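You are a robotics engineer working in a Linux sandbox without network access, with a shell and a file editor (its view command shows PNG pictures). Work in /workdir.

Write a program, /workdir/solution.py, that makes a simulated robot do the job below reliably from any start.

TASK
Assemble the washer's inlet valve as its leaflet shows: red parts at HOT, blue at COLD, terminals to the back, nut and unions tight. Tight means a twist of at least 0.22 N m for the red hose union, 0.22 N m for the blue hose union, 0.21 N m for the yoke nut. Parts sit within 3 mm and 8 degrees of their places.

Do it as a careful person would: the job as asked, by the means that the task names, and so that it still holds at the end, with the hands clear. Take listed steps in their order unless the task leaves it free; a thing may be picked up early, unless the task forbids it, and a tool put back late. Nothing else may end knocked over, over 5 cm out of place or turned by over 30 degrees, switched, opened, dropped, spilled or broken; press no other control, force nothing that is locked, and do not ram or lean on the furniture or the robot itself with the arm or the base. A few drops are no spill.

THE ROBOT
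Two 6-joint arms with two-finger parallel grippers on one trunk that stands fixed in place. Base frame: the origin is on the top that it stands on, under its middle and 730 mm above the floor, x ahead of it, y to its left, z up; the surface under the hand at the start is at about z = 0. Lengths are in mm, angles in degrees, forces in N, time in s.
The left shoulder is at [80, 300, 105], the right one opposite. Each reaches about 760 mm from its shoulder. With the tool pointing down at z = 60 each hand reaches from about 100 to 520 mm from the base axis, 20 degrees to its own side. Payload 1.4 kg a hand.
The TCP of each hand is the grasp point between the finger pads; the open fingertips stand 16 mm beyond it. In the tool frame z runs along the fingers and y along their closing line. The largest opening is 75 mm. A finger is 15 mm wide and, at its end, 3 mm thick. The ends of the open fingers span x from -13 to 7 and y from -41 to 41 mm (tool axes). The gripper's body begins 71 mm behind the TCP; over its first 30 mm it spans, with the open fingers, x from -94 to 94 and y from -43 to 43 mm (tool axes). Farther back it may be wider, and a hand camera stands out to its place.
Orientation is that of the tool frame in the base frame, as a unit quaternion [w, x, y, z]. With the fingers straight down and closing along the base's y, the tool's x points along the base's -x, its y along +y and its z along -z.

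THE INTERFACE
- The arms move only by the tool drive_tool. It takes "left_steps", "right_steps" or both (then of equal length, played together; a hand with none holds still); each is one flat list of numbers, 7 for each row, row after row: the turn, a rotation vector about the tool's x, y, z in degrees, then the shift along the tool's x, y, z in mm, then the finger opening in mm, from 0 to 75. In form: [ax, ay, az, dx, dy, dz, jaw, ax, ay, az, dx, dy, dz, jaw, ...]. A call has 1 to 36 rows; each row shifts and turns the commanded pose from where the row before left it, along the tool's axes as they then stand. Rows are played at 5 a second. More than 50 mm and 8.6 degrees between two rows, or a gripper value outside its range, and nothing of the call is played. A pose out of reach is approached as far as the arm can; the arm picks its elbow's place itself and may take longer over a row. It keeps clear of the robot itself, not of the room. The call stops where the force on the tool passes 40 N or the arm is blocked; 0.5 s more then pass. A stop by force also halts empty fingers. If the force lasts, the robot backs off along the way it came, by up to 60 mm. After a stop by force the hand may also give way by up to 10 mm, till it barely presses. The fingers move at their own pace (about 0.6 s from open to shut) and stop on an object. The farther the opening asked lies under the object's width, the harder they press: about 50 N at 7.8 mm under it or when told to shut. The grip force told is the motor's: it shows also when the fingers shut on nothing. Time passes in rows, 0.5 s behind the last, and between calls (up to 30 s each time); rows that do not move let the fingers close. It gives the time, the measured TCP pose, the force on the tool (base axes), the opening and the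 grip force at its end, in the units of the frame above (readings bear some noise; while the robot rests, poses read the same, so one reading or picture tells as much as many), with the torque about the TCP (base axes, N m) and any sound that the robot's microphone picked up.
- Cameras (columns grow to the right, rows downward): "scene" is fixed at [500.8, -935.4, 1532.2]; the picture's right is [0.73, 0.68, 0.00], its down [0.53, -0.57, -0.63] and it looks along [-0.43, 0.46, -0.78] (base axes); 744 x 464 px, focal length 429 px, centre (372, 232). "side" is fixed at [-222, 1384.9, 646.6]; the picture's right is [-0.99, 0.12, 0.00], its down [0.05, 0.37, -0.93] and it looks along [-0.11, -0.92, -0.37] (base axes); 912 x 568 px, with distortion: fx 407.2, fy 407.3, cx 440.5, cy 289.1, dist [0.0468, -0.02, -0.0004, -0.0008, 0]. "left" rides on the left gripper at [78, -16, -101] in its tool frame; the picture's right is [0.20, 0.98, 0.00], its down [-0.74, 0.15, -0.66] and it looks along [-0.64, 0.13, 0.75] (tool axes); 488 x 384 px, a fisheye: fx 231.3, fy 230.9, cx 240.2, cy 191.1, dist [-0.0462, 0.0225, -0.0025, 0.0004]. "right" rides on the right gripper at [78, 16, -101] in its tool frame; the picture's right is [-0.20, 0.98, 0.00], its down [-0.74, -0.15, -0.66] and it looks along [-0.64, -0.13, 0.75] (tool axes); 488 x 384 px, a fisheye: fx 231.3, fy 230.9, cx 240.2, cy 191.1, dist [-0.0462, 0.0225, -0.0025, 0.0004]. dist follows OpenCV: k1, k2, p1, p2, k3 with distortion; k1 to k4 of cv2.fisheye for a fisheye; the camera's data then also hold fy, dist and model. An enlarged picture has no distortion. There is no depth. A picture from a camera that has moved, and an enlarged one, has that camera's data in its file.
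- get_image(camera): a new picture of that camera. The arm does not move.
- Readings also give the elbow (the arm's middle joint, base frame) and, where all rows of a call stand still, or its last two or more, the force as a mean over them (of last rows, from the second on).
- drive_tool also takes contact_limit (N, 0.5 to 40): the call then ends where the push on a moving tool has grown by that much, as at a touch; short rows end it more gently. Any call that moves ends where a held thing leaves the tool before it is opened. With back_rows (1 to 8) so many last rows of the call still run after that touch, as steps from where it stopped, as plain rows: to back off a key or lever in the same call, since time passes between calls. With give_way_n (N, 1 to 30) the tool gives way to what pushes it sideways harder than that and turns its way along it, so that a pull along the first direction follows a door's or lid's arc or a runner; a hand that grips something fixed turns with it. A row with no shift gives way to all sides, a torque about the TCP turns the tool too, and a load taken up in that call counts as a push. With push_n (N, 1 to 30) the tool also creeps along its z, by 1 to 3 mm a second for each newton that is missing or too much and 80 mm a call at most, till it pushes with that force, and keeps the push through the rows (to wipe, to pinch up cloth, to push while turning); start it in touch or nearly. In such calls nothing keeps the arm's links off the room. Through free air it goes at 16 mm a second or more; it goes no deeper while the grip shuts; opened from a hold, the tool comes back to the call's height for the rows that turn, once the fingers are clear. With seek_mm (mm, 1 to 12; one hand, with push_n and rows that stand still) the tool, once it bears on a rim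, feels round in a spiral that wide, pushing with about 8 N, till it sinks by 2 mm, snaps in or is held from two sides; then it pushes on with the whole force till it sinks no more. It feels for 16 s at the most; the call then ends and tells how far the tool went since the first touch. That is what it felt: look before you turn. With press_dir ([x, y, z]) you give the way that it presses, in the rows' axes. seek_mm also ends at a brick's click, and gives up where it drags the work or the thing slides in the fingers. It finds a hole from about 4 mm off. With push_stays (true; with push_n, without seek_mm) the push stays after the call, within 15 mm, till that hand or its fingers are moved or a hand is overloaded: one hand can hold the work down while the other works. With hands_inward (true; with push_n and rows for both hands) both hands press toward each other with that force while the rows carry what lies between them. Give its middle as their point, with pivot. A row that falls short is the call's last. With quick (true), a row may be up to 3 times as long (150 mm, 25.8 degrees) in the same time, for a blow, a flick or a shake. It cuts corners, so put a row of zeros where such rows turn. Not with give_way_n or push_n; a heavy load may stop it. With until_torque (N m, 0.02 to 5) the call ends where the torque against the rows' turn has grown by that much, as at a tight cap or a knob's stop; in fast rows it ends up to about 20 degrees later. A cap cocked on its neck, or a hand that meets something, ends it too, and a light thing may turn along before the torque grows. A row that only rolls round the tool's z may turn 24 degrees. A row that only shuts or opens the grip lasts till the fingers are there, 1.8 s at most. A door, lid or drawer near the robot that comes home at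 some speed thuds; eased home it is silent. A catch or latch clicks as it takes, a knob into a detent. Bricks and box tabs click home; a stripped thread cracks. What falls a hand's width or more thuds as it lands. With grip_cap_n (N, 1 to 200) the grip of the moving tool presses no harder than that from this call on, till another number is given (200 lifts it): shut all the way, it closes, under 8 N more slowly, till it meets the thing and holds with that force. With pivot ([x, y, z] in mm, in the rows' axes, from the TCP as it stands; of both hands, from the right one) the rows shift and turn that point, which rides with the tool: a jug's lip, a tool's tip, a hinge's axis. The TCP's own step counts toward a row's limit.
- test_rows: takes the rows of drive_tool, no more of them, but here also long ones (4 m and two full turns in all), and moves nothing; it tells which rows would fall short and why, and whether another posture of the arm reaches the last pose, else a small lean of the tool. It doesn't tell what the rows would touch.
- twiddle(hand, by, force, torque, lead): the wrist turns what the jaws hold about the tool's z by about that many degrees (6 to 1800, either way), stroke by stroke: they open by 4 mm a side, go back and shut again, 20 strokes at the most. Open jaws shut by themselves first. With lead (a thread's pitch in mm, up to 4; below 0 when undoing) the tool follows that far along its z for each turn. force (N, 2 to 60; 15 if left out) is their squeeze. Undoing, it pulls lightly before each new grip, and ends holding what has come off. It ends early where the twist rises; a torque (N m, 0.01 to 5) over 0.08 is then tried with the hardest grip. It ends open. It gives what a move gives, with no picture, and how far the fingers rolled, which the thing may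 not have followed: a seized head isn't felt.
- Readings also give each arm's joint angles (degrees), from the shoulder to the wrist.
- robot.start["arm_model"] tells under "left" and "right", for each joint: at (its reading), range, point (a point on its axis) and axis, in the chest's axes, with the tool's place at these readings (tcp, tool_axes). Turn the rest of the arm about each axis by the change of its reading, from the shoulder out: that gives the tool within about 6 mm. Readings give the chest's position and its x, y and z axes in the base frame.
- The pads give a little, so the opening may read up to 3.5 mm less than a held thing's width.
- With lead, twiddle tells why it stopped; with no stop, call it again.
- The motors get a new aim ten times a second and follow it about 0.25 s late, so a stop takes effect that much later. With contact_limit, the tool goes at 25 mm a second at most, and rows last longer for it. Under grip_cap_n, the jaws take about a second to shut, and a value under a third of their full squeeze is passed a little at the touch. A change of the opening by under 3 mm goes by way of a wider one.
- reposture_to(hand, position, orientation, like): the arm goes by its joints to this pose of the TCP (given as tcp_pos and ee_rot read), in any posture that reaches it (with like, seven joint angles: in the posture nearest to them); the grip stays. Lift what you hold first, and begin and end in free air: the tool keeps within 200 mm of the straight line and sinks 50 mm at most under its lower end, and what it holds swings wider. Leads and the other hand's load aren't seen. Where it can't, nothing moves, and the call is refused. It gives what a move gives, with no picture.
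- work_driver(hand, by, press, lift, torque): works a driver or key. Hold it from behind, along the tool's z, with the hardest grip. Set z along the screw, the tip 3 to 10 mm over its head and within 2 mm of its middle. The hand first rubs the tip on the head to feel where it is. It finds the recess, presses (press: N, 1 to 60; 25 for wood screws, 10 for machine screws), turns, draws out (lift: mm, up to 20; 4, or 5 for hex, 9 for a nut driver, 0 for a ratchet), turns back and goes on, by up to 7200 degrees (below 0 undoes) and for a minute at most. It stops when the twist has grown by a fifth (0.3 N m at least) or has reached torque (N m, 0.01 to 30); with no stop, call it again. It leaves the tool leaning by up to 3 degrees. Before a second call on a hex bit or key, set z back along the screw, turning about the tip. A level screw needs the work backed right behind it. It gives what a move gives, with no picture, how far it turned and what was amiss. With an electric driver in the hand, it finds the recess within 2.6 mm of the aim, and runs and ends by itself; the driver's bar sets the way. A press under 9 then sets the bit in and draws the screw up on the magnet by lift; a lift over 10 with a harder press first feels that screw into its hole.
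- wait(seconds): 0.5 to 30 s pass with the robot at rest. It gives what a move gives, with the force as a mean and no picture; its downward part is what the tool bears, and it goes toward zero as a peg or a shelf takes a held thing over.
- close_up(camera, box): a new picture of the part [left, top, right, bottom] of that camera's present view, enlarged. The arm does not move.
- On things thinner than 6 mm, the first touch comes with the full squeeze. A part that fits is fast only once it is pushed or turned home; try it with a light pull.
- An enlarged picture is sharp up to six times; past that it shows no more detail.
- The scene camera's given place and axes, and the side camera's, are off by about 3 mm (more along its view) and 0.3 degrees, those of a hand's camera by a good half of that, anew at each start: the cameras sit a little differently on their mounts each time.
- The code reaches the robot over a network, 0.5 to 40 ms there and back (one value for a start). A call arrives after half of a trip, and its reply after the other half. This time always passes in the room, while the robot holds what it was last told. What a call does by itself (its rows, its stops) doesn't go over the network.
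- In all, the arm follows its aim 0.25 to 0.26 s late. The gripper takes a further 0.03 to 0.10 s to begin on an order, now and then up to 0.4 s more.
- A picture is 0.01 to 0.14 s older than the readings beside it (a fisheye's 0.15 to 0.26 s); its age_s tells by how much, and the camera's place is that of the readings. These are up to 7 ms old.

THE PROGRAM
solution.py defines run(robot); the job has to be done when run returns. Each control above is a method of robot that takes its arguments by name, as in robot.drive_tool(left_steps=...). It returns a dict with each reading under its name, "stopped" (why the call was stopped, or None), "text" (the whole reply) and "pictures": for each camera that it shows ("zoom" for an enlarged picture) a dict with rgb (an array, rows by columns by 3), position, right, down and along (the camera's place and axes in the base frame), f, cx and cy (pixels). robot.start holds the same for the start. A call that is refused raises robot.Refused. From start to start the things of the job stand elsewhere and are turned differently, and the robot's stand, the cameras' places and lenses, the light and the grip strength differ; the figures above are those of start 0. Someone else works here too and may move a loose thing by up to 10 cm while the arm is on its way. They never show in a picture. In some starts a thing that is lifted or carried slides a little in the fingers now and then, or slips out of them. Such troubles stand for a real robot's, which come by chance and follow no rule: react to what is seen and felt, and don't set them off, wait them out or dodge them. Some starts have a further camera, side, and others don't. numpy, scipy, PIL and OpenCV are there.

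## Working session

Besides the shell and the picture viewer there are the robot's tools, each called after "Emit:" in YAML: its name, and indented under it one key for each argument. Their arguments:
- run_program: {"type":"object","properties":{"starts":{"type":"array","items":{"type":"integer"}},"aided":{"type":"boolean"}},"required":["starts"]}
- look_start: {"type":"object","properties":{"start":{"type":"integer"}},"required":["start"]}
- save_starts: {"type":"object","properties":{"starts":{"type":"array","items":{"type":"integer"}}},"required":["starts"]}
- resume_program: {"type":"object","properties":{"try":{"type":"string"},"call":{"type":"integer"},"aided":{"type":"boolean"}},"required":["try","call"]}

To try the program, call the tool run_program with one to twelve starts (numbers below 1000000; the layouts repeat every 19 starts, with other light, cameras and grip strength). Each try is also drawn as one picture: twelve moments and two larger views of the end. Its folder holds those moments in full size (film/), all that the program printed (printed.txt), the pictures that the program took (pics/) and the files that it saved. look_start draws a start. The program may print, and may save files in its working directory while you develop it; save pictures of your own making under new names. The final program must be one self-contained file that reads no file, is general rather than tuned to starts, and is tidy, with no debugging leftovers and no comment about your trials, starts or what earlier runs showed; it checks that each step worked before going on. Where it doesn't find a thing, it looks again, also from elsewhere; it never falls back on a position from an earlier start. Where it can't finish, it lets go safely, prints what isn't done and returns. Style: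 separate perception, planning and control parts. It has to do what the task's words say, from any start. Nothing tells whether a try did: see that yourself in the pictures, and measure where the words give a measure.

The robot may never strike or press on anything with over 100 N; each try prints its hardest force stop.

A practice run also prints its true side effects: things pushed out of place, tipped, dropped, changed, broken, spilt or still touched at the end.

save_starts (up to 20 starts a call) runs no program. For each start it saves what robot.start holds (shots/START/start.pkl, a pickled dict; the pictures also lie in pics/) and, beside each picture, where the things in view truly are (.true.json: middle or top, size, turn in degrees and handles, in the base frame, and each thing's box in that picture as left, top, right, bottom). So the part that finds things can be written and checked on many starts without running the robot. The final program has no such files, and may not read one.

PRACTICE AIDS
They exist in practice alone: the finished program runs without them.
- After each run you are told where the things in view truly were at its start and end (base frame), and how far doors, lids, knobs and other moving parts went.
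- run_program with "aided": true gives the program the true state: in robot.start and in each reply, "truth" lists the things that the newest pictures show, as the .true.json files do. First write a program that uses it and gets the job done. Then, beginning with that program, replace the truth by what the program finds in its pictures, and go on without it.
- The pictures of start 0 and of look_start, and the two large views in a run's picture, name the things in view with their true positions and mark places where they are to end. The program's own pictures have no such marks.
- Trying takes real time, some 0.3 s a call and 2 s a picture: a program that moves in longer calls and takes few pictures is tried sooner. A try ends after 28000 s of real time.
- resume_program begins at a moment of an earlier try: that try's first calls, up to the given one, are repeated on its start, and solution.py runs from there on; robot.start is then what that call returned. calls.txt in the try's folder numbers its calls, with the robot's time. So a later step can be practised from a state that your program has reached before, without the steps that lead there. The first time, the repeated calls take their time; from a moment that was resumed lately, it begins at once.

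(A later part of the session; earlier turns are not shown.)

```bash
cd /workdir; ls runs | tail -8; wc -l src/*; for d in runs/034_start*; do echo "## $d"; grep -v "^ \|^==" $d/out.txt | cut -c1-260 | head -50; done
```

```text
032_start14
032_start2
032_start5
033_start5
034_start14
034_start18
034_start2
034_start5
   133 src/a_geometry.py
   178 src/b_shapes.py
   107 src/c_robot_model.py
   227 src/d_catalogue.py
   194 src/e_pictures.py
   195 src/f_finding.py
    55 src/g_calibration.py
   145 src/h_planning.py
   169 src/i_transfers.py
   219 src/j_arm.py
   202 src/k_scout.py
   164 src/l_hands.py
   145 src/m_job.py
  2133 total
## runs/034_start14
TRIAL guide 5 4.0[0.7 0.7] 4.1[1.3 0.7] 4.0[1.4 0.6] 4.1[1.3 0.7] 4.0[1.3 0.6] 4.0[1.1 0.7]
TRIAL guide 5 4.0[0.9 0.4] 4.1[1. 1.] 4.1[0.9 1. ] 4.0[1.1 0.9] 4.1[1.2 0.8] 4.0[1.1 0.8]
TRIAL guide 0 0.3[1.1 0.3]
TRIAL guide 0 0.3[1.1 0.6]
TRIAL guide 1 8.0[-0.7 -0.8] 0.4[1.  0.9]
TRIAL guide 1 8.1[-1.6  0. ] 0.4[1.  1.1]
TRIAL guide 1 8.1[-1.1 -1.8] 0.4[1.1 0.2]
TRIAL guide 1 8.1[-0.3 -1.5] 0.5[1.1 0.7]
TRIAL guide 1 8.0[-1.2 -0.3] 0.4[0.5 1.2]
TRIAL guide 5 8.0[ 0.5 -0.3] 8.1[3.  1.6] 8.3[3.2 2.5] 8.1[2.8 2.6] 8.1[2.  1.7] 8.1[1.2 1. ]
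TRIAL guide 1 8.0[-0.8 -0.7] 0.4[1.  0.7]
TRIAL guide 1 8.0[-1.2 -0.9] 0.4[1.2 0.8]
TRIAL union 0 6.5[-0. -0.]
TRIAL union 1 10.0[-1.3 -1. ] 6.6[-0.1  0. ]
TRIAL union 5 14.5[3.6 2. ] 14.2[4.8 2. ] 14.4[4.3 1.4] 14.3[3.2 0.7] 14.1[ 1.2 -0.3] 10.3[-3.  -1.3]
TRIAL union 5 14.1[ 0.2 -1.7] 14.0[ 1.9 -1.2] 14.3[ 2.8 -0.8] 14.2[ 2.4 -0.2] 14.0[1.2 0.3] 14.1[0.2 0.3]
TRIAL union 4 14.1[-2.6  1.1] 10.2[ 0.8 -1.3] 10.3[ 2.7 -0.4] 10.1[ 2.  -0.2] 6.6[-0. -0.]
TRIAL union 0 6.5[-0.   0.1]
TRIAL union 4 10.2[2.  1.6] 10.1[2.6 0.9] 10.2[2.6 0.5] 10.0[ 1.2 -0.1] 6.6[-0. -0.]
TRIAL union 1 9.6[-2.   1.6] 6.5[-0.  0.]
TRIAL union 0 6.6[-0.1 -0. ]
TRIAL union 1 8.3[0.4 0.1] 6.5[-0.   0.1]
TRIAL union 1 8.8[-0.9  0.1] 6.5[0.  0.1]
TRIAL union 2 13.6[-4.7 -0.1] 13.9[-1.7 -0.9] 6.7[-0.1 -0.1]
hose union at HOT: it slipped out of the fingers
hose union at HOT: stopped in row 3 (left hand): the held thing left the tool; the commanded pose is now the measured one
Not done: diaphragm at HOT, plunger at HOT, plunger guide at HOT, coil at HOT, coil at COLD, yoke, yoke nut, strainer at COLD, washer at COLD, hose union at COLD
end call 700 t 900.1 real 1811 cpu 178 pics 291 MB 1735
## runs/034_start18
diaphragm at COLD: it slipped out of the fingers
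diaphragm at COLD: the grip failed
TRIAL guide 0 0.3[ 0.1 -0.3]
TRIAL guide 5 8.0[-0.3  0.2] 7.9[1.4 1. ] 8.0[2.4 1.5] 8.0[2.3 1.1] 8.0[1.2 0.1] 7.9[-0.3 -0.7]
TRIAL guide 5 8.0[1.3 0.4] 8.0[2.8 1. ] 8.1[2.  1.1] 8.0[1.  0.9] 8.0[0.4 0.7] 8.0[-0.3  0.1]
TRIAL guide 5 8.0[1.3 1.1] 7.9[2.4 0.9] 8.0[2.4 0.5] 7.9[2.2 0.3] 7.9[1.2 0.3] 7.9[-0. -0.]
TRIAL guide 0 0.3[0.1 0.4]
TRIAL guide 5 8.1[-1.6  0.1] 8.1[0.2 1. ] 8.1[1.5 1.5] 8.1[1.9 0.8] 8.0[1.8 0.4] 7.9[1.2 0.1]
TRIAL guide 0 0.3[-0.  -0.3]
TRIAL guide 1 8.0[-1.5 -0.5] 0.3[ 0.6 -0.6]
TRIAL guide 1 8.1[-2.3 -1. ] 0.3[ 0.5 -0.4]
TRIAL guide 2 3.9[0.2 0.3] 3.8[0.1 0.2] 0.3[ 0.7 -0.7]
TRIAL guide 1 8.0[-2.5 -1.2] 0.3[ 0.6 -0.9]
TRIAL guide 0 0.4[-2.1 -1. ]
strainer at HOT: it does not go in
strainer at HOT: it is not in the hand as it should be
washer at HOT: it does not go in
washer at HOT: there is no place to put it down
washer at HOT: there is no place to put it down
washer at HOT: there is no place to put it down
washer at HOT: there is no place to put it down
washer at HOT: there is no place to put it down
washer at HOT: there is no place to put it down
washer at HOT: stopped in row 15 (right hand): the force on the tool passed its limit at 40 N (the readings are from after the stop); the commanded pose is now the measured one
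right arm: stopped in row 10 (right hand): the force on the tool passed its limit at 40 N (the readings are from after the stop); the commanded pose is now the measured one
Not done: diaphragm at HOT, plunger at HOT, plunger guide at HOT, coil at HOT, coil at COLD, yoke, yoke nut, strainer at COLD, washer at HOT, washer at COLD, hose union at HOT, hose union at COLD
end call 754 t 871.0 real 1494 cpu 210 pics 346 MB 1680
## runs/034_start2
TRIAL guide 5 8.0[ 0.5 -1.8] 8.1[ 1.3 -0.3] 8.1[2.3 1.3] 8.0[2.7 2. ] 8.0[2.  2.4] 8.0[0.7 1.4]
TRIAL guide 0 0.4[-0.1 -0.8]
TRIAL guide 5 8.0[ 0.8 -0.3] 8.0[3.3 1.1] 8.1[3.4 1.7] 8.1[2.6 1.7] 8.0[1.8 1.7] 8.0[1.1 1. ]
TRIAL guide 5 7.9[ 0.2 -0. ] 8.1[3.3 0.8] 8.1[3.5 1.6] 8.1[3.1 1.6] 8.0[1.4 1. ] 7.9[0.7 0.7]
TRIAL guide 1 8.0[-0.8 -0.2] 0.4[ 0.6 -0.2]
TRIAL guide 1 8.1[-2.6 -0.5] 0.4[ 0.6 -0.7]
TRIAL guide 5 8.1[-0.6 -1.1] 8.0[ 2.1 -1. ] 8.1[3.6 0.5] 8.1[3.6 1.2] 8.1[2.8 1.6] 8.1[1.5 1.9]
TRIAL guide 3 4.1[-0.5  0.3] 4.0[0.4 0.3] 3.9[0.4 0.1] 0.4[ 0.3 -0.6]
TRIAL guide 1 8.1[-2.  -1.8] 0.5[ 0.3 -0.1]
TRIAL guide 1 4.1[-0.9 -0.4] 0.4[ 0.4 -0.5]
TRIAL guide 5 8.1[-1.5 -0.4] 4.0[ 0.4 -0.3] 4.0[ 0.4 -0.1] 4.0[0.4 0. ] 3.9[0.3 0. ] 3.9[0.4 0. ]
TRIAL guide 1 8.0[-2.2 -1.7] 0.4[ 0.3 -0.8]
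plunger guide at COLD: it does not go in
TRIAL guide 2 8.1[-0.9  0.4] 4.1[1. 0.] 0.4[2.  1.1]
TRIAL guide 1 8.2[ 0.7 -0.2] 0.3[2.3 0.6]
TRIAL guide 5 8.1[0.5 0.7] 8.1[2.4 1.5] 8.1[3.1 2. ] 8.0[3.  1.6] 8.0[2.1 0.8] 0.4[ 0.1 -1.1]
TRIAL guide 1 8.1[-1.   0.7] 0.5[ 0.8 -0.8]
TRIAL guide 1 8.1[-0.3 -0. ] 0.6[-0.3  0.4]
TRIAL guide 1 8.1[-0.2  1. ] 0.3[2.  0.4]
TRIAL guide 1 8.2[-2.  -0.9] 1.4[0.5 0.2]
TRIAL guide 1 8.0[-1.4 -1.1] 0.5[-0.1  0.3]
TRIAL guide 2 8.1[-2.6 -0.6] 8.0[1.2 0.4] 0.4[ 2.6 -0.5]
TRIAL guide 1 8.1[ 0.5 -0. ] 0.4[2.3 0.7]
TRIAL guide 1 8.1[-1.3 -0.9] 0.4[ 2.3 -0.2]
TRIAL guide 2 8.0[-1.5 -0.7] 8.0[1.1 0.6] 0.4[1.6 0.5]
TRIAL union 0 6.4[-0.1  0. ]
TRIAL union 0 6.4[-0.2  0. ]
TRIAL union 1 13.6[0.  0.9] 6.4[-0.1  0. ]
TRIAL union 5 18.3[7.2 3.8] 18.6[8.  3.3] 19.0[7.6 3.2] 18.9[5.9 2.5] 13.9[0.5 1.5] 13.7[ 0.6 -0.1]
TRIAL union 2 13.6[-2.2  0.1] 9.7[ 1.2 -0.8] 6.3[0.  0.1]
TRIAL union 5 13.8[-2.2  4.3] 13.9[0.8 2.9] 13.6[1.6 0.4] 13.3[ 1.4 -0.5] 9.7[ 1.7 -0.6] 9.9[ 1.7 -0.5]
TRIAL union 0 6.3[0.3 0.5]
hose union at HOT: a move is out of reach
TRIAL union 3 14.0[-0.8  2. ] 10.1[-0.7 -2. ] 10.0[-0.6 -1. ] 6.6[ 0. -0.]
TRIAL union 1 9.7[1. 1.] 6.6[0. 0.]
TRIAL union 1 9.8[-1.2  0.5] 6.5[0. 0.]
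TRIAL union 4 13.9[-0.1 -2.1] 14.1[-0.4 -2. ] 14.0[-0.6 -1.4] 14.0[-0.6 -0.4] 6.6[-0. -0.]
TRIAL union 0 6.6[0.  0.1]
TRIAL union 3 13.9[-2.2  3. ] 14.0[-1.7  1.3] 13.9[-0.5 -0.4] 6.6[0.  0.1]
TRIAL union 2 10.1[ 0.9 -1. ] 10.1[ 0.  -1.2] 6.6[0. 0.]
TRIAL union 3 13.8[-2.5  0.5] 13.9[-0.8 -0.7] 12.8[ 1.  -0.7] 6.6[-0.  0.]
TRIAL union 3 13.7[-1.   2.4] 14.0[-0.7  0.3] 13.4[-0.1 -1.4] 6.6[-0.  0.]
TRIAL union 0 6.6[-0.1  0. ]
TRIAL union 1 9.9[2.  2.2] 6.7[-0. -0.]
TRIAL union 3 13.9[-0.   2.4] 14.1[-0.2  0.3] 13.4[ 0.4 -1.4] 6.6[ 0. -0.]
Traceback (most recent call last):
RuntimeError: done

end call 1164 t 1327.8 real 2686 cpu 247 pics 516 MB 1815
## runs/034_start5
TRIAL guide 0 0.4[-0.4 -0.7]
TRIAL guide 0 0.5[-0.9  0.2]
TRIAL guide 5 4.0[-0.   0.5] 4.0[0.4 0.9] 4.1[0.3 0.8] 4.0[0.5 0.9] 4.0[0.3 0.5] 3.9[0.3 0.5]
TRIAL guide 5 8.1[ 1.2 -0.4] 8.1[3.4 0.4] 8.1[3.7 1.3] 8.1[2.9 1.5] 8.1[2.  1.2] 8.0[0.4 0.5]
TRIAL guide 0 0.5[-2.1  0.1]
TRIAL guide 0 0.4[-1.4 -0. ]
TRIAL guide 1 8.1[-1.2 -1. ] 0.4[ 0.3 -0.2]
TRIAL guide 1 8.1[-1.8 -0.9] 0.4[0.4 0.5]
TRIAL guide 1 8.1[-3.1 -1.3] 0.5[-1.  -0.7]
TRIAL guide 5 8.1[0.5 0.1] 8.0[2.9 0.7] 8.2[3.1 0.8] 8.1[2.4 1.2] 8.0[0.7 1. ] 8.0[-0.1  0.5]
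TRIAL guide 1 8.1[-1.2  0.4] 0.4[0.3 0.2]
TRIAL guide 1 8.1[-1.6 -1.4] 0.4[ 0.1 -0.4]
TRIAL union 0 6.7[-0.1 -0.1]
TRIAL union 4 10.1[1.3 1.9] 10.2[2.5 0.7] 10.1[ 1.7 -0.4] 10.2[ 0.7 -0.3] 6.6[-0.1 -0. ]
TRIAL union 5 13.3[-0.3  1.5] 13.9[1.1 0.4] 14.2[1.8 0.2] 14.4[ 1.7 -0. ] 13.9[ 0.9 -0.4] 13.9[ 0.1 -0.3]
TRIAL union 5 13.9[ 0.2 -0.5] 14.3[ 2.5 -0.3] 14.3[2.6 0. ] 14.1[ 1.8 -0.3] 14.0[ 0.6 -0.5] 14.0[ 0.2 -0.4]
TRIAL union 0 6.5[-0.1  0. ]
TRIAL union 1 13.9[0.3 2.3] 6.4[-0.2 -0. ]
TRIAL union 4 9.9[1.9 1.8] 10.1[2.6 1.1] 10.1[2.1 0.1] 10.0[ 1.  -0.7] 6.4[-0.2  0. ]
TRIAL union 5 14.5[1.9 4. ] 14.3[2.9 2.9] 14.3[3.1 1.8] 14.2[2.3 0.2] 14.0[ 0.9 -1.1] 13.9[-0.2 -1.6]
TRIAL union 1 9.7[-0.6  1.4] 6.4[-0.1  0. ]
TRIAL union 5 14.2[3.6 2.5] 14.4[4.7 2.4] 14.4[4.1 1.8] 14.1[2.4 0.4] 14.1[ 1.3 -0.3] 13.7[ 0.2 -0.6]
TRIAL union 1 13.6[-1.2 -1.6] 6.4[-0.2 -0. ]
TRIAL union 4 10.3[1.6 2.6] 10.1[2.6 1.5] 10.0[2.3 0.3] 10.0[1.2 0.1] 6.4[-0.   0.1]
Traceback (most recent call last):
RuntimeError: done

end call 683 t 783.6 real 1618 cpu 140 pics 307 MB 699
```

```bash
cd /workdir; cat src/l_hands.py src/m_job.py
```

```text
# =============================================================================
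# Control: picking, fitting and screwing
# =============================================================================

TIGHTNESS = 2.0


class Hands:
    """The moves that touch parts. Each raises Trouble unless it is seen or felt to have worked."""

    def __init__(self, station, scout):
        self.station, self.scout = station, scout

    @property
    def bench(self):
        return self.station.bench

    def pick(self, part, transfer, lift):
        """Takes up a part that the hand hovers over."""
        arm, hold, grip = transfer[:3]
        if norm(difference(backed_off(part.pose @ grip, 7), arm.tool)[3:]) > 10:
            self.station.go(arm, hover(arm, part.pose @ grip, self.station.relief(arm)))
            self.scout.confirm(arm, part)
        arm.let_go(roomy_opening(arm, part.pose @ grip, hold.width, Relief(self.bench.shapes(without=part))))
        arm.line(backed_off(part.pose @ grip, 30))
        for _ in range(3):
            arm.line(backed_off(part.pose @ grip, 7), stride=12, rest=3)
            expected = part.middle
            if not self.scout.measure(arm, part, doubt((2.5, 2.5, 1.5), (0.5, 0.5, 3) if tilt(part.pose) < 3 else 2.5)):
                raise Trouble('it is not where it was')
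            if norm(part.middle - expected) < 3:
                break
        arm.line(part.pose @ grip, contact_limit=12)
        if norm(difference(part.pose @ grip, arm.tool)[:3]) > 10:
            raise Trouble('something is in the way of the fingers')
        arm.settle(part.pose @ grip, 0.8, contact_limit=12)
        arm.squeeze(hold.squeeze)
        if not (hold.width - 5 if hold.exact else 6) < arm.opening < hold.width + 3.5:
            raise Trouble('the grip failed')
        slid = difference(inverse(arm.tool) @ part.pose, inverse(grip)) * [1, 0, 1, 0, 1, 0]
        arm.take(part, nudged(inverse(grip), slid))
        arm.rise(lift)
        if hold.exact:
            self.check_load(arm)

    @staticmethod
    def play_in_hand(arm):
        """How a part may have shifted between the finger pads."""
        return doubt((1.5, 0.3, 1.5), (1, 5, 1), arm.tool)

    def check_load(self, arm):
        if not self.scout.measure(arm, arm.load, self.play_in_hand(arm)):
            raise Trouble('it is not in the hand as it should be')
        arm.load_pose = inverse(arm.tool) @ arm.load.pose

    def set_down(self, arm, tool):
        """Puts the part in the hand on the board, with the tool at about this pose."""
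        self.station.go(arm, raised(tool, 8))
        arm.line(raised(tool, -6), stride=3, contact_limit=7)
        arm.press(3)
        if tilt(arm.load.pose) < arm.load.kind.tipping:
            arm.load.pose = upright(arm.load.pose)
        arm.let_go(arm.opening + 12)
        arm.rise(40)

    def free(self, arm):
        """Empties a hand without harm, and takes it up."""
        if arm.load:
            arm.rise(45)
            tool = plan_set_down(arm, self.bench, self.station.relief(arm))
            if tool is None:
                raise Trouble('there is no place to put it down')
            self.station.park(self.station.other(arm))
            self.set_down(arm, tool)
        elif arm.tool[2, 3] < 140:
            arm.let_go(max(arm.jaw, arm.opening + 10))
            arm.rise(40)

    def bring(self, step, transfer):
        self.station.go(transfer.arm, raised(transfer.goal @ inverse(transfer.arm.load_pose), step.entry + 10))

    def aim(self, arm, step, height):
        """The tool pose that has the part in the hand on its way in at some height, turned no more than it has to be."""
        place, period = self.bench.way_in(step, height), step.kind.period
        spun = heading((inverse(place) @ upright(arm.load.pose))[:3, 0])
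        return place @ spin(spun if period < 90 else spun - wrap(spun, period)) @ inverse(arm.load_pose)

    def gauge(self, arm, step):
        """Looks at the part in the hand, and tells its height over its seat."""
        if not self.scout.measure_at_valve(arm, arm.load, self.play_in_hand(arm) + doubt(1, 1)):
            raise Trouble('it is not in the hand as it should be')
        return self.bench.height_over_seat(arm.load, step)

    def lower(self, step, transfer, ledge):
        """Lines the part in the hand up over a ledge on its way in, and lowers it till it bears on something."""
        arm = transfer.arm
        for gap in (6, 4, 2.2, 0.8):
            goal = self.aim(arm, step, ledge + gap)
            arm.line(goal)
            if gap < 6 and norm(difference(arm.tool, goal)[:2]) < 0.4:
                break
        arm.line(self.aim(arm, step, step.drop or step.thread - 3), stride=4, contact_limit=min(15, 2 * transfer.hold.squeeze))
        if not step.drop:
            arm.press(6)

    def insert(self, step, transfer):
        """Brings the part in the hand down onto its seat, or onto its thread."""
        arm, ledge = transfer.arm, step.entry
        for _ in range(5):
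            self.gauge(arm, step)
            self.lower(step, transfer, ledge)
            for wriggles_left in range(0 if step.drop else 4, -1, -1):
                ledge = min(self.gauge(arm, step), step.entry)
                if ledge < step.drop + step.thread + 1.5:
                    return
                if wriggles_left:
                    way = difference(self.aim(arm, step, ledge), arm.tool) * [1, 1, 0, 1, 1, 1]
                    arm.wriggle(way / max(norm(way[:2]) / 3, norm(way[3:]) / 3, 1), min(7, 200 / step.kind.shape.radius), 4)
            arm.settle(self.aim(arm, step, ledge + 7), 1.5)
        raise Trouble('it does not go in')

    def withdraw(self, step, transfer):
        arm, top = transfer.arm, self.bench.seat(step)[2, 3] + step.kind.height
        arm.let_go(transfer.hold.width + JAW_PLAY + 3)
        arm.rise(max(top - apply(arm.tool, fingers(arm.jaw).vertices)[:, 2].min(), 0) + 15)

    def screw(self, part, step, transfer):
        """Turns a part down its thread, stroke by stroke, until it is tight."""
        arm, stroke, bench = transfer.arm, transfer.stroke, self.bench
        start = spin(heading((inverse(bench.seat(step)) @ transfer.goal)[:3, 0]))
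        height = bench.height_over_seat(part, step)
        for number in range(int((step.thread + 5) / step.pitch * 360 / stroke)):
            if arm.load is None:
                part.pose = raised(bench.seat(step) @ start, height)
                if number % 3 == 1 and self.scout.measure_at_valve(arm, part, doubt((0.5, 0.5, 1.5), (1, 1, 6))):
                    height = bench.height_over_seat(part, step)
                arm.settle(raised(bench.seat(step) @ start, height) @ transfer.grip, 1.0, contact_limit=12)
                arm.squeeze(transfer.hold.squeeze)
                arm.take(part, inverse(transfer.grip))
            if self.turn_down(arm, step, stroke, height < 1 + step.pitch * stroke / 360):
                return
            height -= step.pitch * stroke / 360
            arm.let_go(transfer.hold.width + STROKE_PLAY)
            back = difference(bench.seat(step) @ start @ transfer.grip, arm.tool)[5] % 360
            arm.swivel(bench.seat(step), back if back < 270 else back - 360, lift=6, until_torque=0.3)
        raise Trouble('it does not get tight')

    def turn_down(self, arm, step, stroke, gently):
        """One clockwise stroke. Tells whether it made the part tight."""
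        seat, start = self.bench.seat(step), arm.tool

        def left():
            return stroke - (20 - difference(arm.tool, start)[5]) % 360 + 20

        for _ in range(8):
            if left() > 4:
                arm.swivel(seat, -left(), sweep=4 if gently else 8, rest=0, until_torque=0.2, **arm.pushing(4))
            for _ in range(12 if left() > 4 else 0):
                arm.swivel(seat, -2.5, rest=2, **arm.pushing(8))
                if arm.twist_about(seat) > step.twist * TIGHTNESS:
                    return True
                if arm.twist_about(seat) < 0.13 or left() < 4:
                    break
        return False
# =============================================================================
# The job
# =============================================================================

class Job:
    """Works through the leaflet's steps in their order, and gets over mishaps."""

    MOST_MISHAPS = 7

    def __init__(self, robot):
        self.station = Station(robot)
        self.scout = Scout(self.station)
        self.hands = Hands(self.station, self.scout)
        self.part, self.mishaps = None, Counter()

    @property
    def bench(self):
        return self.station.bench

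    def do(self):
        self.scout.get_bearings()
        self.scout.survey(search_points(self.bench, 80), lambda: not self.bench.missing(TRUSTED))
        muddled = False
        while step := self.bench.next_step():
            try:
                if muddled:
                    self.recover(step)
                muddled = False
                self.install(step)
            except Trouble as trouble:
                print(f'{step.name}: {trouble}')
                self.mishaps[step], muddled = self.mishaps[step] + 1, True
                if self.mishaps[step] > self.MOST_MISHAPS:
                    return

    def install(self, step):
        bench, hands = self.bench, self.hands
        part = self.part = self.choose(step)
        if step.thread or not bench.is_seated(part, step):
            if bench.is_seated(part, step, step.thread):
                transfer = self.return_to_thread(part, step)
            else:
                transfer = self.fetch(part, step)
                hands.bring(step, transfer)
                self.check_base(step, transfer.arm)
                hands.insert(step, transfer)
            if step.thread:
                hands.screw(part, step, transfer)
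            hands.withdraw(step, transfer)
            part.pose = bench.seat(step) @ spin(heading((inverse(bench.valve) @ part.pose)[:3, 0]))
            if not (self.scout.measure_at_valve(transfer.arm, part, doubt(1.5, 3)) and bench.is_seated(part, step)):
                raise Trouble('it does not sit in its place')
        part.step, self.part = step, None

    def check_base(self, step, arm):
        """Makes sure that the part which this step's part goes onto is still in its place."""
        base = step.onto and self.bench.fitted(step.onto)
        if base and not (self.scout.measure_at_valve(arm, base, doubt(1, 2)) and self.bench.is_seated(base, step.onto)):
            base.step, self.part = None, base
            raise Trouble(f'the {base.kind.name} under it is out of place')

    def choose(self, step):
        """The loose part to use for a step: one that is at the seat already, else the one most to the seat's side."""
        if not self.bench.candidates(step.kind):
            self.scout.search([step.kind])
        if not self.bench.candidates(step.kind):
            raise Trouble('the part is not to be found')
        seat = self.bench.seat(step)[:3, 3]
        return min(self.bench.candidates(step.kind),
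                   key=lambda part: (norm((part.middle - seat)[:2]) > 25, -part.middle[1] * step.seat[1, 3]))

    def plan(self, part, step, favourite=None):
        transfer = TransferPlanner(self.station.arms, self.bench, part, step, self.mishaps[step], favourite).best()
        if transfer is None:
            raise Trouble('there is no way to take it')
        return transfer

    def hover_over(self, part, transfer):
        """Gets the other arm out of the way, and takes the planned one over a part."""
        arm, other = transfer.arm, self.station.other(transfer.arm)
        if transfer.final and (part.middle - self.bench.valve[:3, 3])[1] * other.side < 60:
            self.station.post(other)
        else:
            self.station.park(other)
        arm.correction = np.eye(4)
        self.station.go(arm, hover(arm, part.pose @ transfer.grip, self.station.relief(arm)), WIDE_OPEN)

    def fetch(self, part, step):
        """Gets a part into a hand in a grip that can seat it, by way of the board if need be."""
        for _ in range(6):
            first = self.plan(part, step)
            self.hover_over(part, first)
            seen = part.pose
            self.scout.confirm(first.arm, part)
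            transfer = self.plan(part, step, first.arm)
            if (transfer.arm, transfer.final) != (first.arm, first.final) or np.abs(difference(part.pose, seen)).max() > 12:
                continue
            at_valve = norm((part.middle - self.bench.seat(step)[:3, 3])[:2]) < 25
            self.hands.pick(part, transfer, step.entry + 10 if at_valve else 25)
            if transfer.final:
                return transfer
            self.station.park(self.station.other(transfer.arm))
            self.hands.set_down(transfer.arm, transfer.goal @ inverse(transfer.arm.load_pose))
        raise Trouble('it cannot be brought into the right grip')

    def return_to_thread(self, part, step):
        part.pose = upright(part.pose)
        transfer = self.plan(part, step)
        part.pose = raised(transfer.goal, difference(part.pose, transfer.goal)[2])
        self.hover_over(part, transfer)
        self.scout.views_at_valve(transfer.arm, part)
        transfer.arm.let_go(transfer.hold.width + STROKE_PLAY)
        transfer.arm.settle(backed_off(part.pose @ transfer.grip, 25), 2)
        return transfer

    def recover(self, step):
        """Frees the hands, and finds out where the part in work is now."""
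        for arm in self.station.arms:
            if arm.load and self.bench.is_seated(arm.load, step, step.thread):
                arm.let_go(arm.opening + JAW_PLAY)
            self.hands.free(arm)
        if self.scout.valve_astray:
            self.scout.find_valve_again()
        if self.part in self.bench.things:
            self.scout.find_again(self.part, step)

    def finish(self):
        """Leaves the hands empty and clear, and tells what is not done."""
        for arm in self.station.arms:
            try:
                self.hands.free(arm)
                self.station.park(arm)
            except Trouble as trouble:
                print(f'{arm.name} arm: {trouble}')
        undone = [step.name for step in STEPS if not (self.bench and self.bench.fitted(step))]
        print('Not done: ' + ', '.join(undone) if undone else 'The valve is assembled.')


def run(robot):
    job = Job(robot)
    try:
        job.do()
    except (Trouble, robot.Refused) as trouble:
        print(f'Stopped: {trouble}')
    job.finish()
```

```bash
cd /workdir; cat src/j_arm.py src/k_scout.py
```

```text
# =============================================================================
# Control: one arm with its gripper and camera
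# =============================================================================

class Trouble(Exception):
    """Something did not come off."""


class Arm:
    """Its tool poses are true ones: read poses set right by the calibration and by a local correction."""

    def __init__(self, robot, name, calibration):
        self.robot, self.name, self.side, self.calibration = robot, name, SIDES[name], calibration
        self.reading, self.jaw, self.correction = robot.start, WIDE_OPEN, np.eye(4)
        self.load, self.load_pose, self.load_width = None, None, 0.0
        self.first_picture = robot.start['pictures'][name]
        self.lens = Lens.of(self.first_picture)
        self.mount = camera_mount(self.first_picture, self.read_pose, self.opening)

    def read(self, what):
        return np.asarray(self.reading[f'{self.name}_{what}'], float)

    @property
    def read_pose(self):
        return pose(self.read('tcp_pos'), Rotation.from_quat(np.roll(self.read('ee_rot'), -1)).as_matrix())

    @property
    def q(self):
        return joints(self.side, self.read_pose)

    @property
    def tool(self):
        return self.tool_at(self.q)

    @property
    def opening(self):
        return float(self.read('gripper_width'))

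    def twist_about(self, axis):
        """The torque on the tool about an upright axis, in N m."""
        lever = (self.tool - axis)[:3, 3] / 1000
        return (self.read('ft_torque') + np.cross(lever, self.read('contact_force')))[2]

    def tool_at(self, q):
        return self.correction @ self.calibration.tool(self.side, q)

    def readings_for(self, tool):
        return self.calibration.readings(self.side, inverse(self.correction) @ tool)

    def load_cloud(self):
        """Points on the part in the hand, in the tool frame."""
        return np.zeros((0, 3)) if self.load is None else apply(self.load_pose, self.load.kind.cloud)

    def hand(self):
        return [(fingers(self.opening, margin=0.5), self.tool), (PALM, self.tool)]

    def body(self):
        return self.hand() + [(CAMERAS[self.side], self.tool), (links(self.side, self.q), np.eye(4))]

    def sees(self, tools, points, opening):
        """For each tool pose, which points are well inside the picture and clear of the fingers."""
        view = View.whole(self.first_picture, self.mount, [(fingers(opening, margin=2), np.eye(4)), (PALM, np.eye(4))])
        view.valid = cv2.erode(view.valid, np.ones((25, 25)), borderValue=0)
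        return view.shows(apply(inverse(tools), points).reshape(-1, 3)).reshape(len(tools), -1)

    def close_up(self, point, width):
        """An enlarged view that spans about this many mm around a point. A box too near the rim isn't enlarged."""
        camera = self.tool @ self.mount
        local = apply(inverse(camera), point)
        half = np.clip(self.lens.f[0] * np.arctan(width / 2 / norm(local)), 41, 150)
        aside = self.lens.project(local) - self.lens.centre
        middle = self.lens.centre + unit(aside) * min(norm(aside), 265 - 1.2 * half)
        middle = np.clip(middle, half, np.array(self.first_picture['rgb'].shape[1::-1]) - half)
        for _ in range(6):
            reply = self.robot.close_up(camera=self.name, box=[int(v) for v in (*(middle - half), *(middle + half))])
            if reply['pictures']['zoom']['f'] > 0.65 * self.lens.f[0]:
                break
            middle, half = middle + 0.1 * (self.lens.centre - middle), 0.95 * half
        return View.enlarged(reply['pictures']['zoom'], camera, self.hand())

    def play(self, path, **options):
        """Plays one row for each set of joint readings in the path. Only a move that feels its way may be stopped."""
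        poses = forward(self.side, np.vstack([self.q, path]))
        steps = inverse(poses[:-1]) @ poses[1:]
        rows = np.c_[rotation_vector(steps[:, :3, :3]), steps[:, :3, 3], np.full(len(steps), self.jaw)].round(4)
        for first in range(0, len(rows), 36):
            steps = {f'{self.name}_steps': rows[first:first + 36].ravel().tolist()}
            self.reading = self.robot.drive_tool(**steps, **options)
            if self.load:
                self.load.pose = self.tool @ self.load_pose
                if self.opening < self.load_width - 6:
                    self.load = None
                    raise Trouble('it slipped out of the fingers')
            if self.reading['stopped']:
                if options.keys() & {'contact_limit', 'until_torque', 'push_n'}:
                    return
                raise Trouble(self.reading['stopped'])

    def rows_along(self, way, stride, sweep=8.0):
        """Joint readings along way(shares), no more than stride mm and sweep degrees apart."""
        poses = forward(self.side, way(np.linspace(0, 1, 33)))
        steps = difference(poses[1:], poses[:-1])
        count = int(32 * max(norm(steps[:, :3]).max() / stride, norm(steps[:, 3:]).max() / sweep)) + 1
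        return way(np.linspace(0, 1, count + 1)[1:])

    def travel(self, stops):
        path, here = [], self.q
        for stop in stops:
            if norm(stop - here) > 0.1:
                path += [*self.rows_along(lambda shares: here + np.outer(shares, stop - here), 45), stop]
                here = stop
        self.play(path or [here])

    def follow(self, tools_at, stride, sweep=8.0, rest=1, **options):
        """Moves the tool along the poses tools_at(shares), and rests for some rows."""
        path = self.rows_along(lambda shares: self.readings_for(tools_at(shares)), stride, sweep)
        if joint_room(path).min() < min(joint_room(self.q), 0) - 0.5:
            raise Trouble('a move is out of reach')
        self.play([*path] + [path[-1]] * rest, **options)

    def line(self, goal, stride=20, **options):
        """Moves the tool straight to a pose."""
        start = self.tool
        step = difference(goal, start)
        self.follow(lambda shares: nudged(start, np.outer(shares, step)), stride, **options)

    def swivel(self, axis, degrees, lift=0.0, **options):
        """Turns the tool about an upright axis; the lift comes early on."""
        start = inverse(axis) @ self.tool
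        self.follow(lambda shares: raised(axis @ spin(degrees * shares) @ start, lift * np.minimum(5 * shares, 1)), 20, **options)

    def settle(self, goal, within, tries=4, **options):
        """Repeats a short move until the readings show the tool close to a pose."""
        for _ in range(tries):
            off = difference(goal, self.tool)
            if norm(off[:3] * [1, 1, 0.6]) < within and norm(off[3:]) < 1.2:
                return
            self.line(goal, **options)

    def pushing(self, force):
        """The options that make a move press straight down."""
        lower = inverse(self.read_pose) @ forward(self.side, self.readings_for(raised(self.tool, -10)))
        return {'push_n': force, 'press_dir': unit(lower[:3, 3]).tolist()}

    def press(self, force, **options):
        self.play([self.q] * 5, **self.pushing(force), **options)

    def wriggle(self, step, twist, force):
        """Makes a small step for nudged() while pressing down, and twists the load to and fro so that it slides."""
        shares, axis = np.linspace(0, 1, 13)[1:], pose(self.load.pose[:3, 3])
        twists = axis @ spin(twist * sin(1080 * shares)) @ inverse(axis)
        path = self.readings_for(twists @ nudged(self.tool, np.outer(np.minimum(1.5 * shares, 1), step)))
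        self.play([*path, path[-1]], **self.pushing(force))

    def rise(self, height):
        """Draws the tool up between its finger pads' planes, as far as the arm reaches."""
        start = self.tool
        path = self.rows_along(lambda shares: within_limits(self.readings_for(backed_off(start, height * shares[:, None]))), 15)
        self.play([*path, path[-1]])

    def squeeze(self, force):
        self.jaw = 0.0
        self.play([self.q] * 2, grip_cap_n=force)

    def take(self, part, load_pose):
        self.load, self.load_pose, self.load_width = part, load_pose, self.opening

    def let_go(self, opening):
        self.jaw, self.load = min(opening, WIDE_OPEN), None
        self.play([self.q], grip_cap_n=200)


class Station:
    """The two arms at the bench, and their moves through free space."""

    PARKED = np.array([25.0, -20, 105, 70, 0, 0])

    def __init__(self, robot):
        self.calibration, self.bench, self.watcher = Calibration(), None, None
        self.arms = [Arm(robot, name, self.calibration) for name in SIDES]

    def other(self, arm):
        return self.arms[arm is self.arms[0]]

    def relief(self, arm):
        """All that an arm and its load have to keep clear of."""
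        shapes = self.bench.shapes(without=arm.load) if self.bench else [(STAND, np.eye(4))]
        return Relief(shapes + self.other(arm).body())

    def go(self, arm, tool, opening=None):
        """Takes a hand to a pose, and to another opening if one is given."""
        if self.watcher is arm:
            self.watcher = None
        goal, opening = arm.readings_for(tool), arm.jaw if opening is None else opening
        above = plan_route(arm, goal, opening, self.relief(arm)) if freedom(arm.side, goal) > -1 else None
        if above is None:
            raise Trouble('there is no clear way')
        stops = [*above, goal]
        if opening != arm.jaw:
            arm.travel([stops.pop(0)])
            arm.jaw = opening
        arm.travel(stops)

    def park(self, arm):
        q = self.PARKED * [arm.side, 1, 1, 1, 1, 1]
        if norm(arm.q - q) > 8:
            self.go(arm, arm.tool_at(q))

    def post(self, arm):
        """Takes an arm to where it watches the other's work at the valve."""
        if self.watcher is not arm:
            arm.correction = np.eye(4)
            tool = watch_post(arm, self.bench.valve, Relief(self.bench.fixtures()))
            if tool is None:
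                raise Trouble('there is no place to watch the valve from')
            if norm(difference(tool, arm.tool)) > 10:
                self.go(arm, tool, NARROW)


# =============================================================================
# Control: looking for things and at them
# =============================================================================

SURE, TRUSTED = 0.35, 0.45


class Scout:
    """Takes the cameras to where they are needed, and keeps the bench up to date with what they see."""

    def __init__(self, station):
        self.station, self.lost, self.valve_astray = station, set(), False

    @property
    def bench(self):
        return self.station.bench

    def get_bearings(self):
        """Finds the valve with each arm, and learns that arm's errors from views in many postures."""
        station, calibration = self.station, self.station.calibration
        for arm in station.arms:
            fit = self.seek_valve(arm)
            calibration.learn(arm.side, arm.q, fit)
            station.bench = Bench(calibration.valve)
            tools = lookouts(arm, calibration.valve[:3, 3], [200, 240, 290], [-70, -35, 0, 35, 70], [0, 12, 25], [-20, 0, 20])
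            for tool in varied(arm, tools[usable(arm, tools, station.relief(arm), 18) & (tools[:, 2, 3] > 135)], 7):
                station.go(arm, tool)
                view = arm.close_up(calibration.valve[:3, 3], 230)
                fit = best_fit(VALVE, calibration.valve, [view], doubt(8, 2.5), 0.7, (8, 4, 2, 1, 0.6))
                if fit.score > 0.5:
                    calibration.learn(arm.side, arm.q, fit)
            station.bench = Bench(calibration.valve)
            station.park(arm)

    def seek_valve(self, arm):
        middle = self.bench.valve[:3, 3] if self.bench else np.array([380.0, 0.0, VALVE_TOP])
        for x, y in ((0, 0), (0, 80), (0, -80), (-60, 40), (-60, -40), (0, 170), (0, -170), (-120, 100), (-120, -100)):
            point = middle + [x, y, 0]
            tools = lookouts(arm, point, [330, 290], [0], [12, 24])
            for tool in tools[usable(arm, tools, self.station.relief(arm))][:1]:
                self.station.go(arm, tool, WIDE_OPEN)
                fit = find_valve(arm.close_up(point, 360), self.bench.assembly() if self.bench else VALVE)
                if fit:
                    return fit
        raise Trouble('the valve is not to be found')

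    def find_valve_again(self):
        arm = max(self.station.arms, key=lambda arm: arm.side * self.bench.valve[1, 3])
        self.station.park(self.station.other(arm))
        arm.correction = np.eye(4)
        self.bench.move_valve(self.seek_valve(arm).pose)
        self.valve_astray = False

    def search(self, kinds, near=None):
        """Looks for missing parts of some kinds: first round a place, then on the board and ever farther off it."""
        points = search_points(self.bench, 180)
        areas = [] if near is None else [points[norm((points - near)[:, :2]) < radius] for radius in (50, 140)]
        for area in [*areas, search_points(self.bench, 80), points]:
            self.survey(area, lambda: not set(kinds) & set(self.bench.missing(TRUSTED)))
            if not set(kinds) & set(self.bench.missing()):
                return

    def survey(self, points, enough):
        """Looks at all the points that can be seen, or till there is enough."""
        station, worth = self.station, np.ones(len(points))
        for arm in sorted(station.arms, key=lambda arm: -arm.side * points[:, 1].sum()):
            other = station.other(arm)
            own = norm(points - arm_base(arm.side)) < norm(points - arm_base(other.side)) + 30
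            if worth @ own < 1 or enough():
                continue
            station.park(other)
            arm.correction = np.eye(4)
            for _ in range(10):
                tool, gain = plan_look(arm, points[own], worth[own], station.relief(arm), self.high_things(arm))
                if gain < 1.2 or enough():
                    break
                station.go(arm, tool, NARROW)
                self.look_round(arm, points, worth, own)

    def high_things(self, arm):
        return self.station.other(arm).body() + [(STAND, np.eye(4)), (self.bench.assembly(), self.bench.valve)]

    def look_round(self, arm, points, worth, own):
        """Examines enlarged views of the points that are in sight, and takes the worth off them."""
        blockers = self.high_things(arm) + [(links(arm.side, arm.q), np.eye(4))]
        camera = arm.tool @ arm.mount
        sighted = in_plain_view(camera[:3, 3], points) & arm.sees(arm.tool[None], points, arm.jaw)[0]
        wanted = sighted & own & View.whole(arm.first_picture, camera, blockers).shows(points) & (worth > 0)
        tried = []
        while wanted.sum() > 1:
            near = norm(points[wanted, None] - points[wanted]) < 110
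            middle = points[wanted][near[near.sum(1).argmax()]].mean(0)
            view = arm.close_up(middle, 260)
            self.examine(arm, view, middle, points, self.bench.missing(TRUSTED), tried)
            view = view.behind(blockers)
            seen = sighted & np.all([view.shows(points + [*shift, 0]) for shift in 12 * np.r_[np.eye(2), -np.eye(2)]], 0)
            worth[wanted & (norm(points - middle) < 110)] *= 0.3
            worth[seen] = 0
            wanted &= ~seen & (norm(points - middle) >= 110)

    def examine(self, arm, view, middle, area, sought, tried):
        """Takes a closer look at each unknown thing that a view shows in an area, and enters the parts among them."""
        bench, arms = self.bench, self.station.other(arm).body() + [(links(arm.side, arm.q), np.eye(4))]
        for point in unexplained(view.behind(arms), middle, bench):
            far = view.eye + (point - view.eye) * view.eye[2] / (view.eye[2] - point[2])
            on_valve = not view.behind([(VALVE, bench.valve)]).shows(far[None])[0]
            kinds = [kind for kind in sought if not on_valve or kind in self.lost and kind in bench.missing()]
            known = [(thing.kind.shape, thing.pose) for thing in bench.things]
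            if (not kinds or norm((area - point)[:, :2]).min() > 25 or any(norm(point - other) < 14 for other in tried)
                    or not view.behind(known).shows(far + 6 * np.r_[np.eye(3), -np.eye(3)]).all()
                    or not arm.sees(arm.tool[None], point[None], arm.jaw).all()):
                continue
            tried.append(point)
            found = recognise(arm.close_up(point, 100).behind(arms), point, kinds, bench, known)
            if found:
                bench.enter(found)

    def confirm(self, arm, part):
        """Finds a part anew from over its place, and any unknown thing beside it."""
        bench, middle = self.bench, part.middle
        view = arm.close_up(middle, 100 + part.kind.shape.radius)
        others = [(thing.kind.shape, thing.pose) for thing in bench.things if thing is not part] + [(VALVE, bench.valve)]
        found = recognise(view, middle, [part.kind], bench, others, part, leeway=40)
        if found is None:
            raise Trouble('it is not where it was')
        part.pose, part.trust = part.kind.respun(found.pose, part.pose), max(part.trust, found.trust)
        self.examine(arm, view, middle, middle + 40 * np.r_[np.eye(3), -np.eye(3)], KINDS, [])

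    def find_again(self, part, step):
        """Finds a part after a mishap: over its seat if it was near that, else wherever it has got to."""
        bench, station, place = self.bench, self.station, part.middle
        if norm((place - bench.seat(step)[:3, 3])[:2]) < 25:
            arm = min(station.arms, key=lambda arm: norm(arm.tool[:3, 3] - place))
            self.look_at_seat(arm, step)
            last = part.pose
            for guess in (bench.seat(step) @ spin(heading((inverse(bench.valve) @ last)[:3, 0])), last):
                part.pose = guess
                if self.measure_at_valve(arm, part, doubt((2, 2, 4), 6), 0.45):
                    return
        bench.forget([thing for thing in bench.things if thing is part or not thing.step and norm(thing.middle - place) < 50])
        self.lost.add(part.kind)
        self.search([part.kind], place)

    def look_at_seat(self, arm, step):
        station, point = self.station, self.bench.seat(step)[:3, 3]
        station.post(station.other(arm))
        tools = lookouts(arm, point, [220, 250], [-70, -35, 0, 35, 70], [0, 12, 25])
        tools = tools[usable(arm, tools, station.relief(arm)) & arm.sees(tools, point[None], WIDE_OPEN)[:, 0]]
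        if len(tools):
            station.go(arm, varied(arm, tools, 1)[0], WIDE_OPEN)

    def measure(self, arm, part, covariance):
        """Sets a part's pose right by a close view. Tells whether it was there."""
        view = arm.close_up(part.middle, part.kind.shape.radius * 2.4 + 25).behind(self.bench.shapes(without=part))
        return self.adopt(part, best_fit(part.kind.shape, part.pose, [view], covariance, 0.8), SURE)

    @staticmethod
    def adopt(part, fit, least):
        if fit.score < least:
            return False
        part.pose = fit.pose
        return True

    def anchored_view(self, arm, part, width):
        """A close view of a part at the valve, after setting the arm right by what it sees of the valve."""
        station, bench = self.station, self.bench
        view = arm.close_up(part.middle, max(width, part.kind.shape.radius * 2.4)).behind(station.other(arm).body())
        around = view.behind([(part.kind.shape, part.pose)])
        fit = Fit(bench.assembly(part), bench.valve, [around], doubt(1.5, 0.3), (3, 1.5, 0.8, 0.5))
        if fit.score < 0.5:
            wider = best_fit(bench.assembly(part), bench.valve, [around], doubt((6, 6, 1.5), (0.3, 0.3, 3)), 1, (3, 1.5, 0.8, 0.5))
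            fit = wider if wider.score > max(fit.score + 0.05, SURE) else fit
        if fit.score < 0.28:
            self.valve_astray = True
            raise Trouble('the valve is not where it was')
        off = difference(fit.pose, bench.valve)
        if station.watcher is arm and (norm(off[:2]) > 1.5 or abs(off[5]) > 0.8):
            bench.move_valve(fit.pose)
        correction = bench.valve @ inverse(fit.pose)
        arm.correction, view.camera = correction @ arm.correction, correction @ view.camera
        return view

    def views_at_valve(self, worker, part):
        """A close view of a part at the valve from each hand."""
        station, watcher = self.station, self.station.other(worker)
        station.post(watcher)
        views = [self.anchored_view(watcher, part, 150), self.anchored_view(worker, part, 110)][::-1]
        station.watcher = watcher
        load = [] if worker.load in (None, part) else [(worker.load.kind.shape, worker.tool @ worker.load_pose)]
        for view in views:
            view.blockers = worker.body() + watcher.body() + load
        return views

    def measure_at_valve(self, worker, part, covariance, least=SURE):
        """Sets a part's pose right by a view from each hand. Tells whether it was there."""
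        views = [view.behind([(self.bench.assembly(part), self.bench.valve)]) for view in self.views_at_valve(worker, part)]
        if worker.load is part:
            part.pose = worker.tool @ worker.load_pose
        found = self.adopt(part, best_fit(part.kind.shape, part.pose, views, covariance, 0.7), least)
        if worker.load is part:
            worker.load_pose = inverse(worker.tool) @ part.pose
        return found
```

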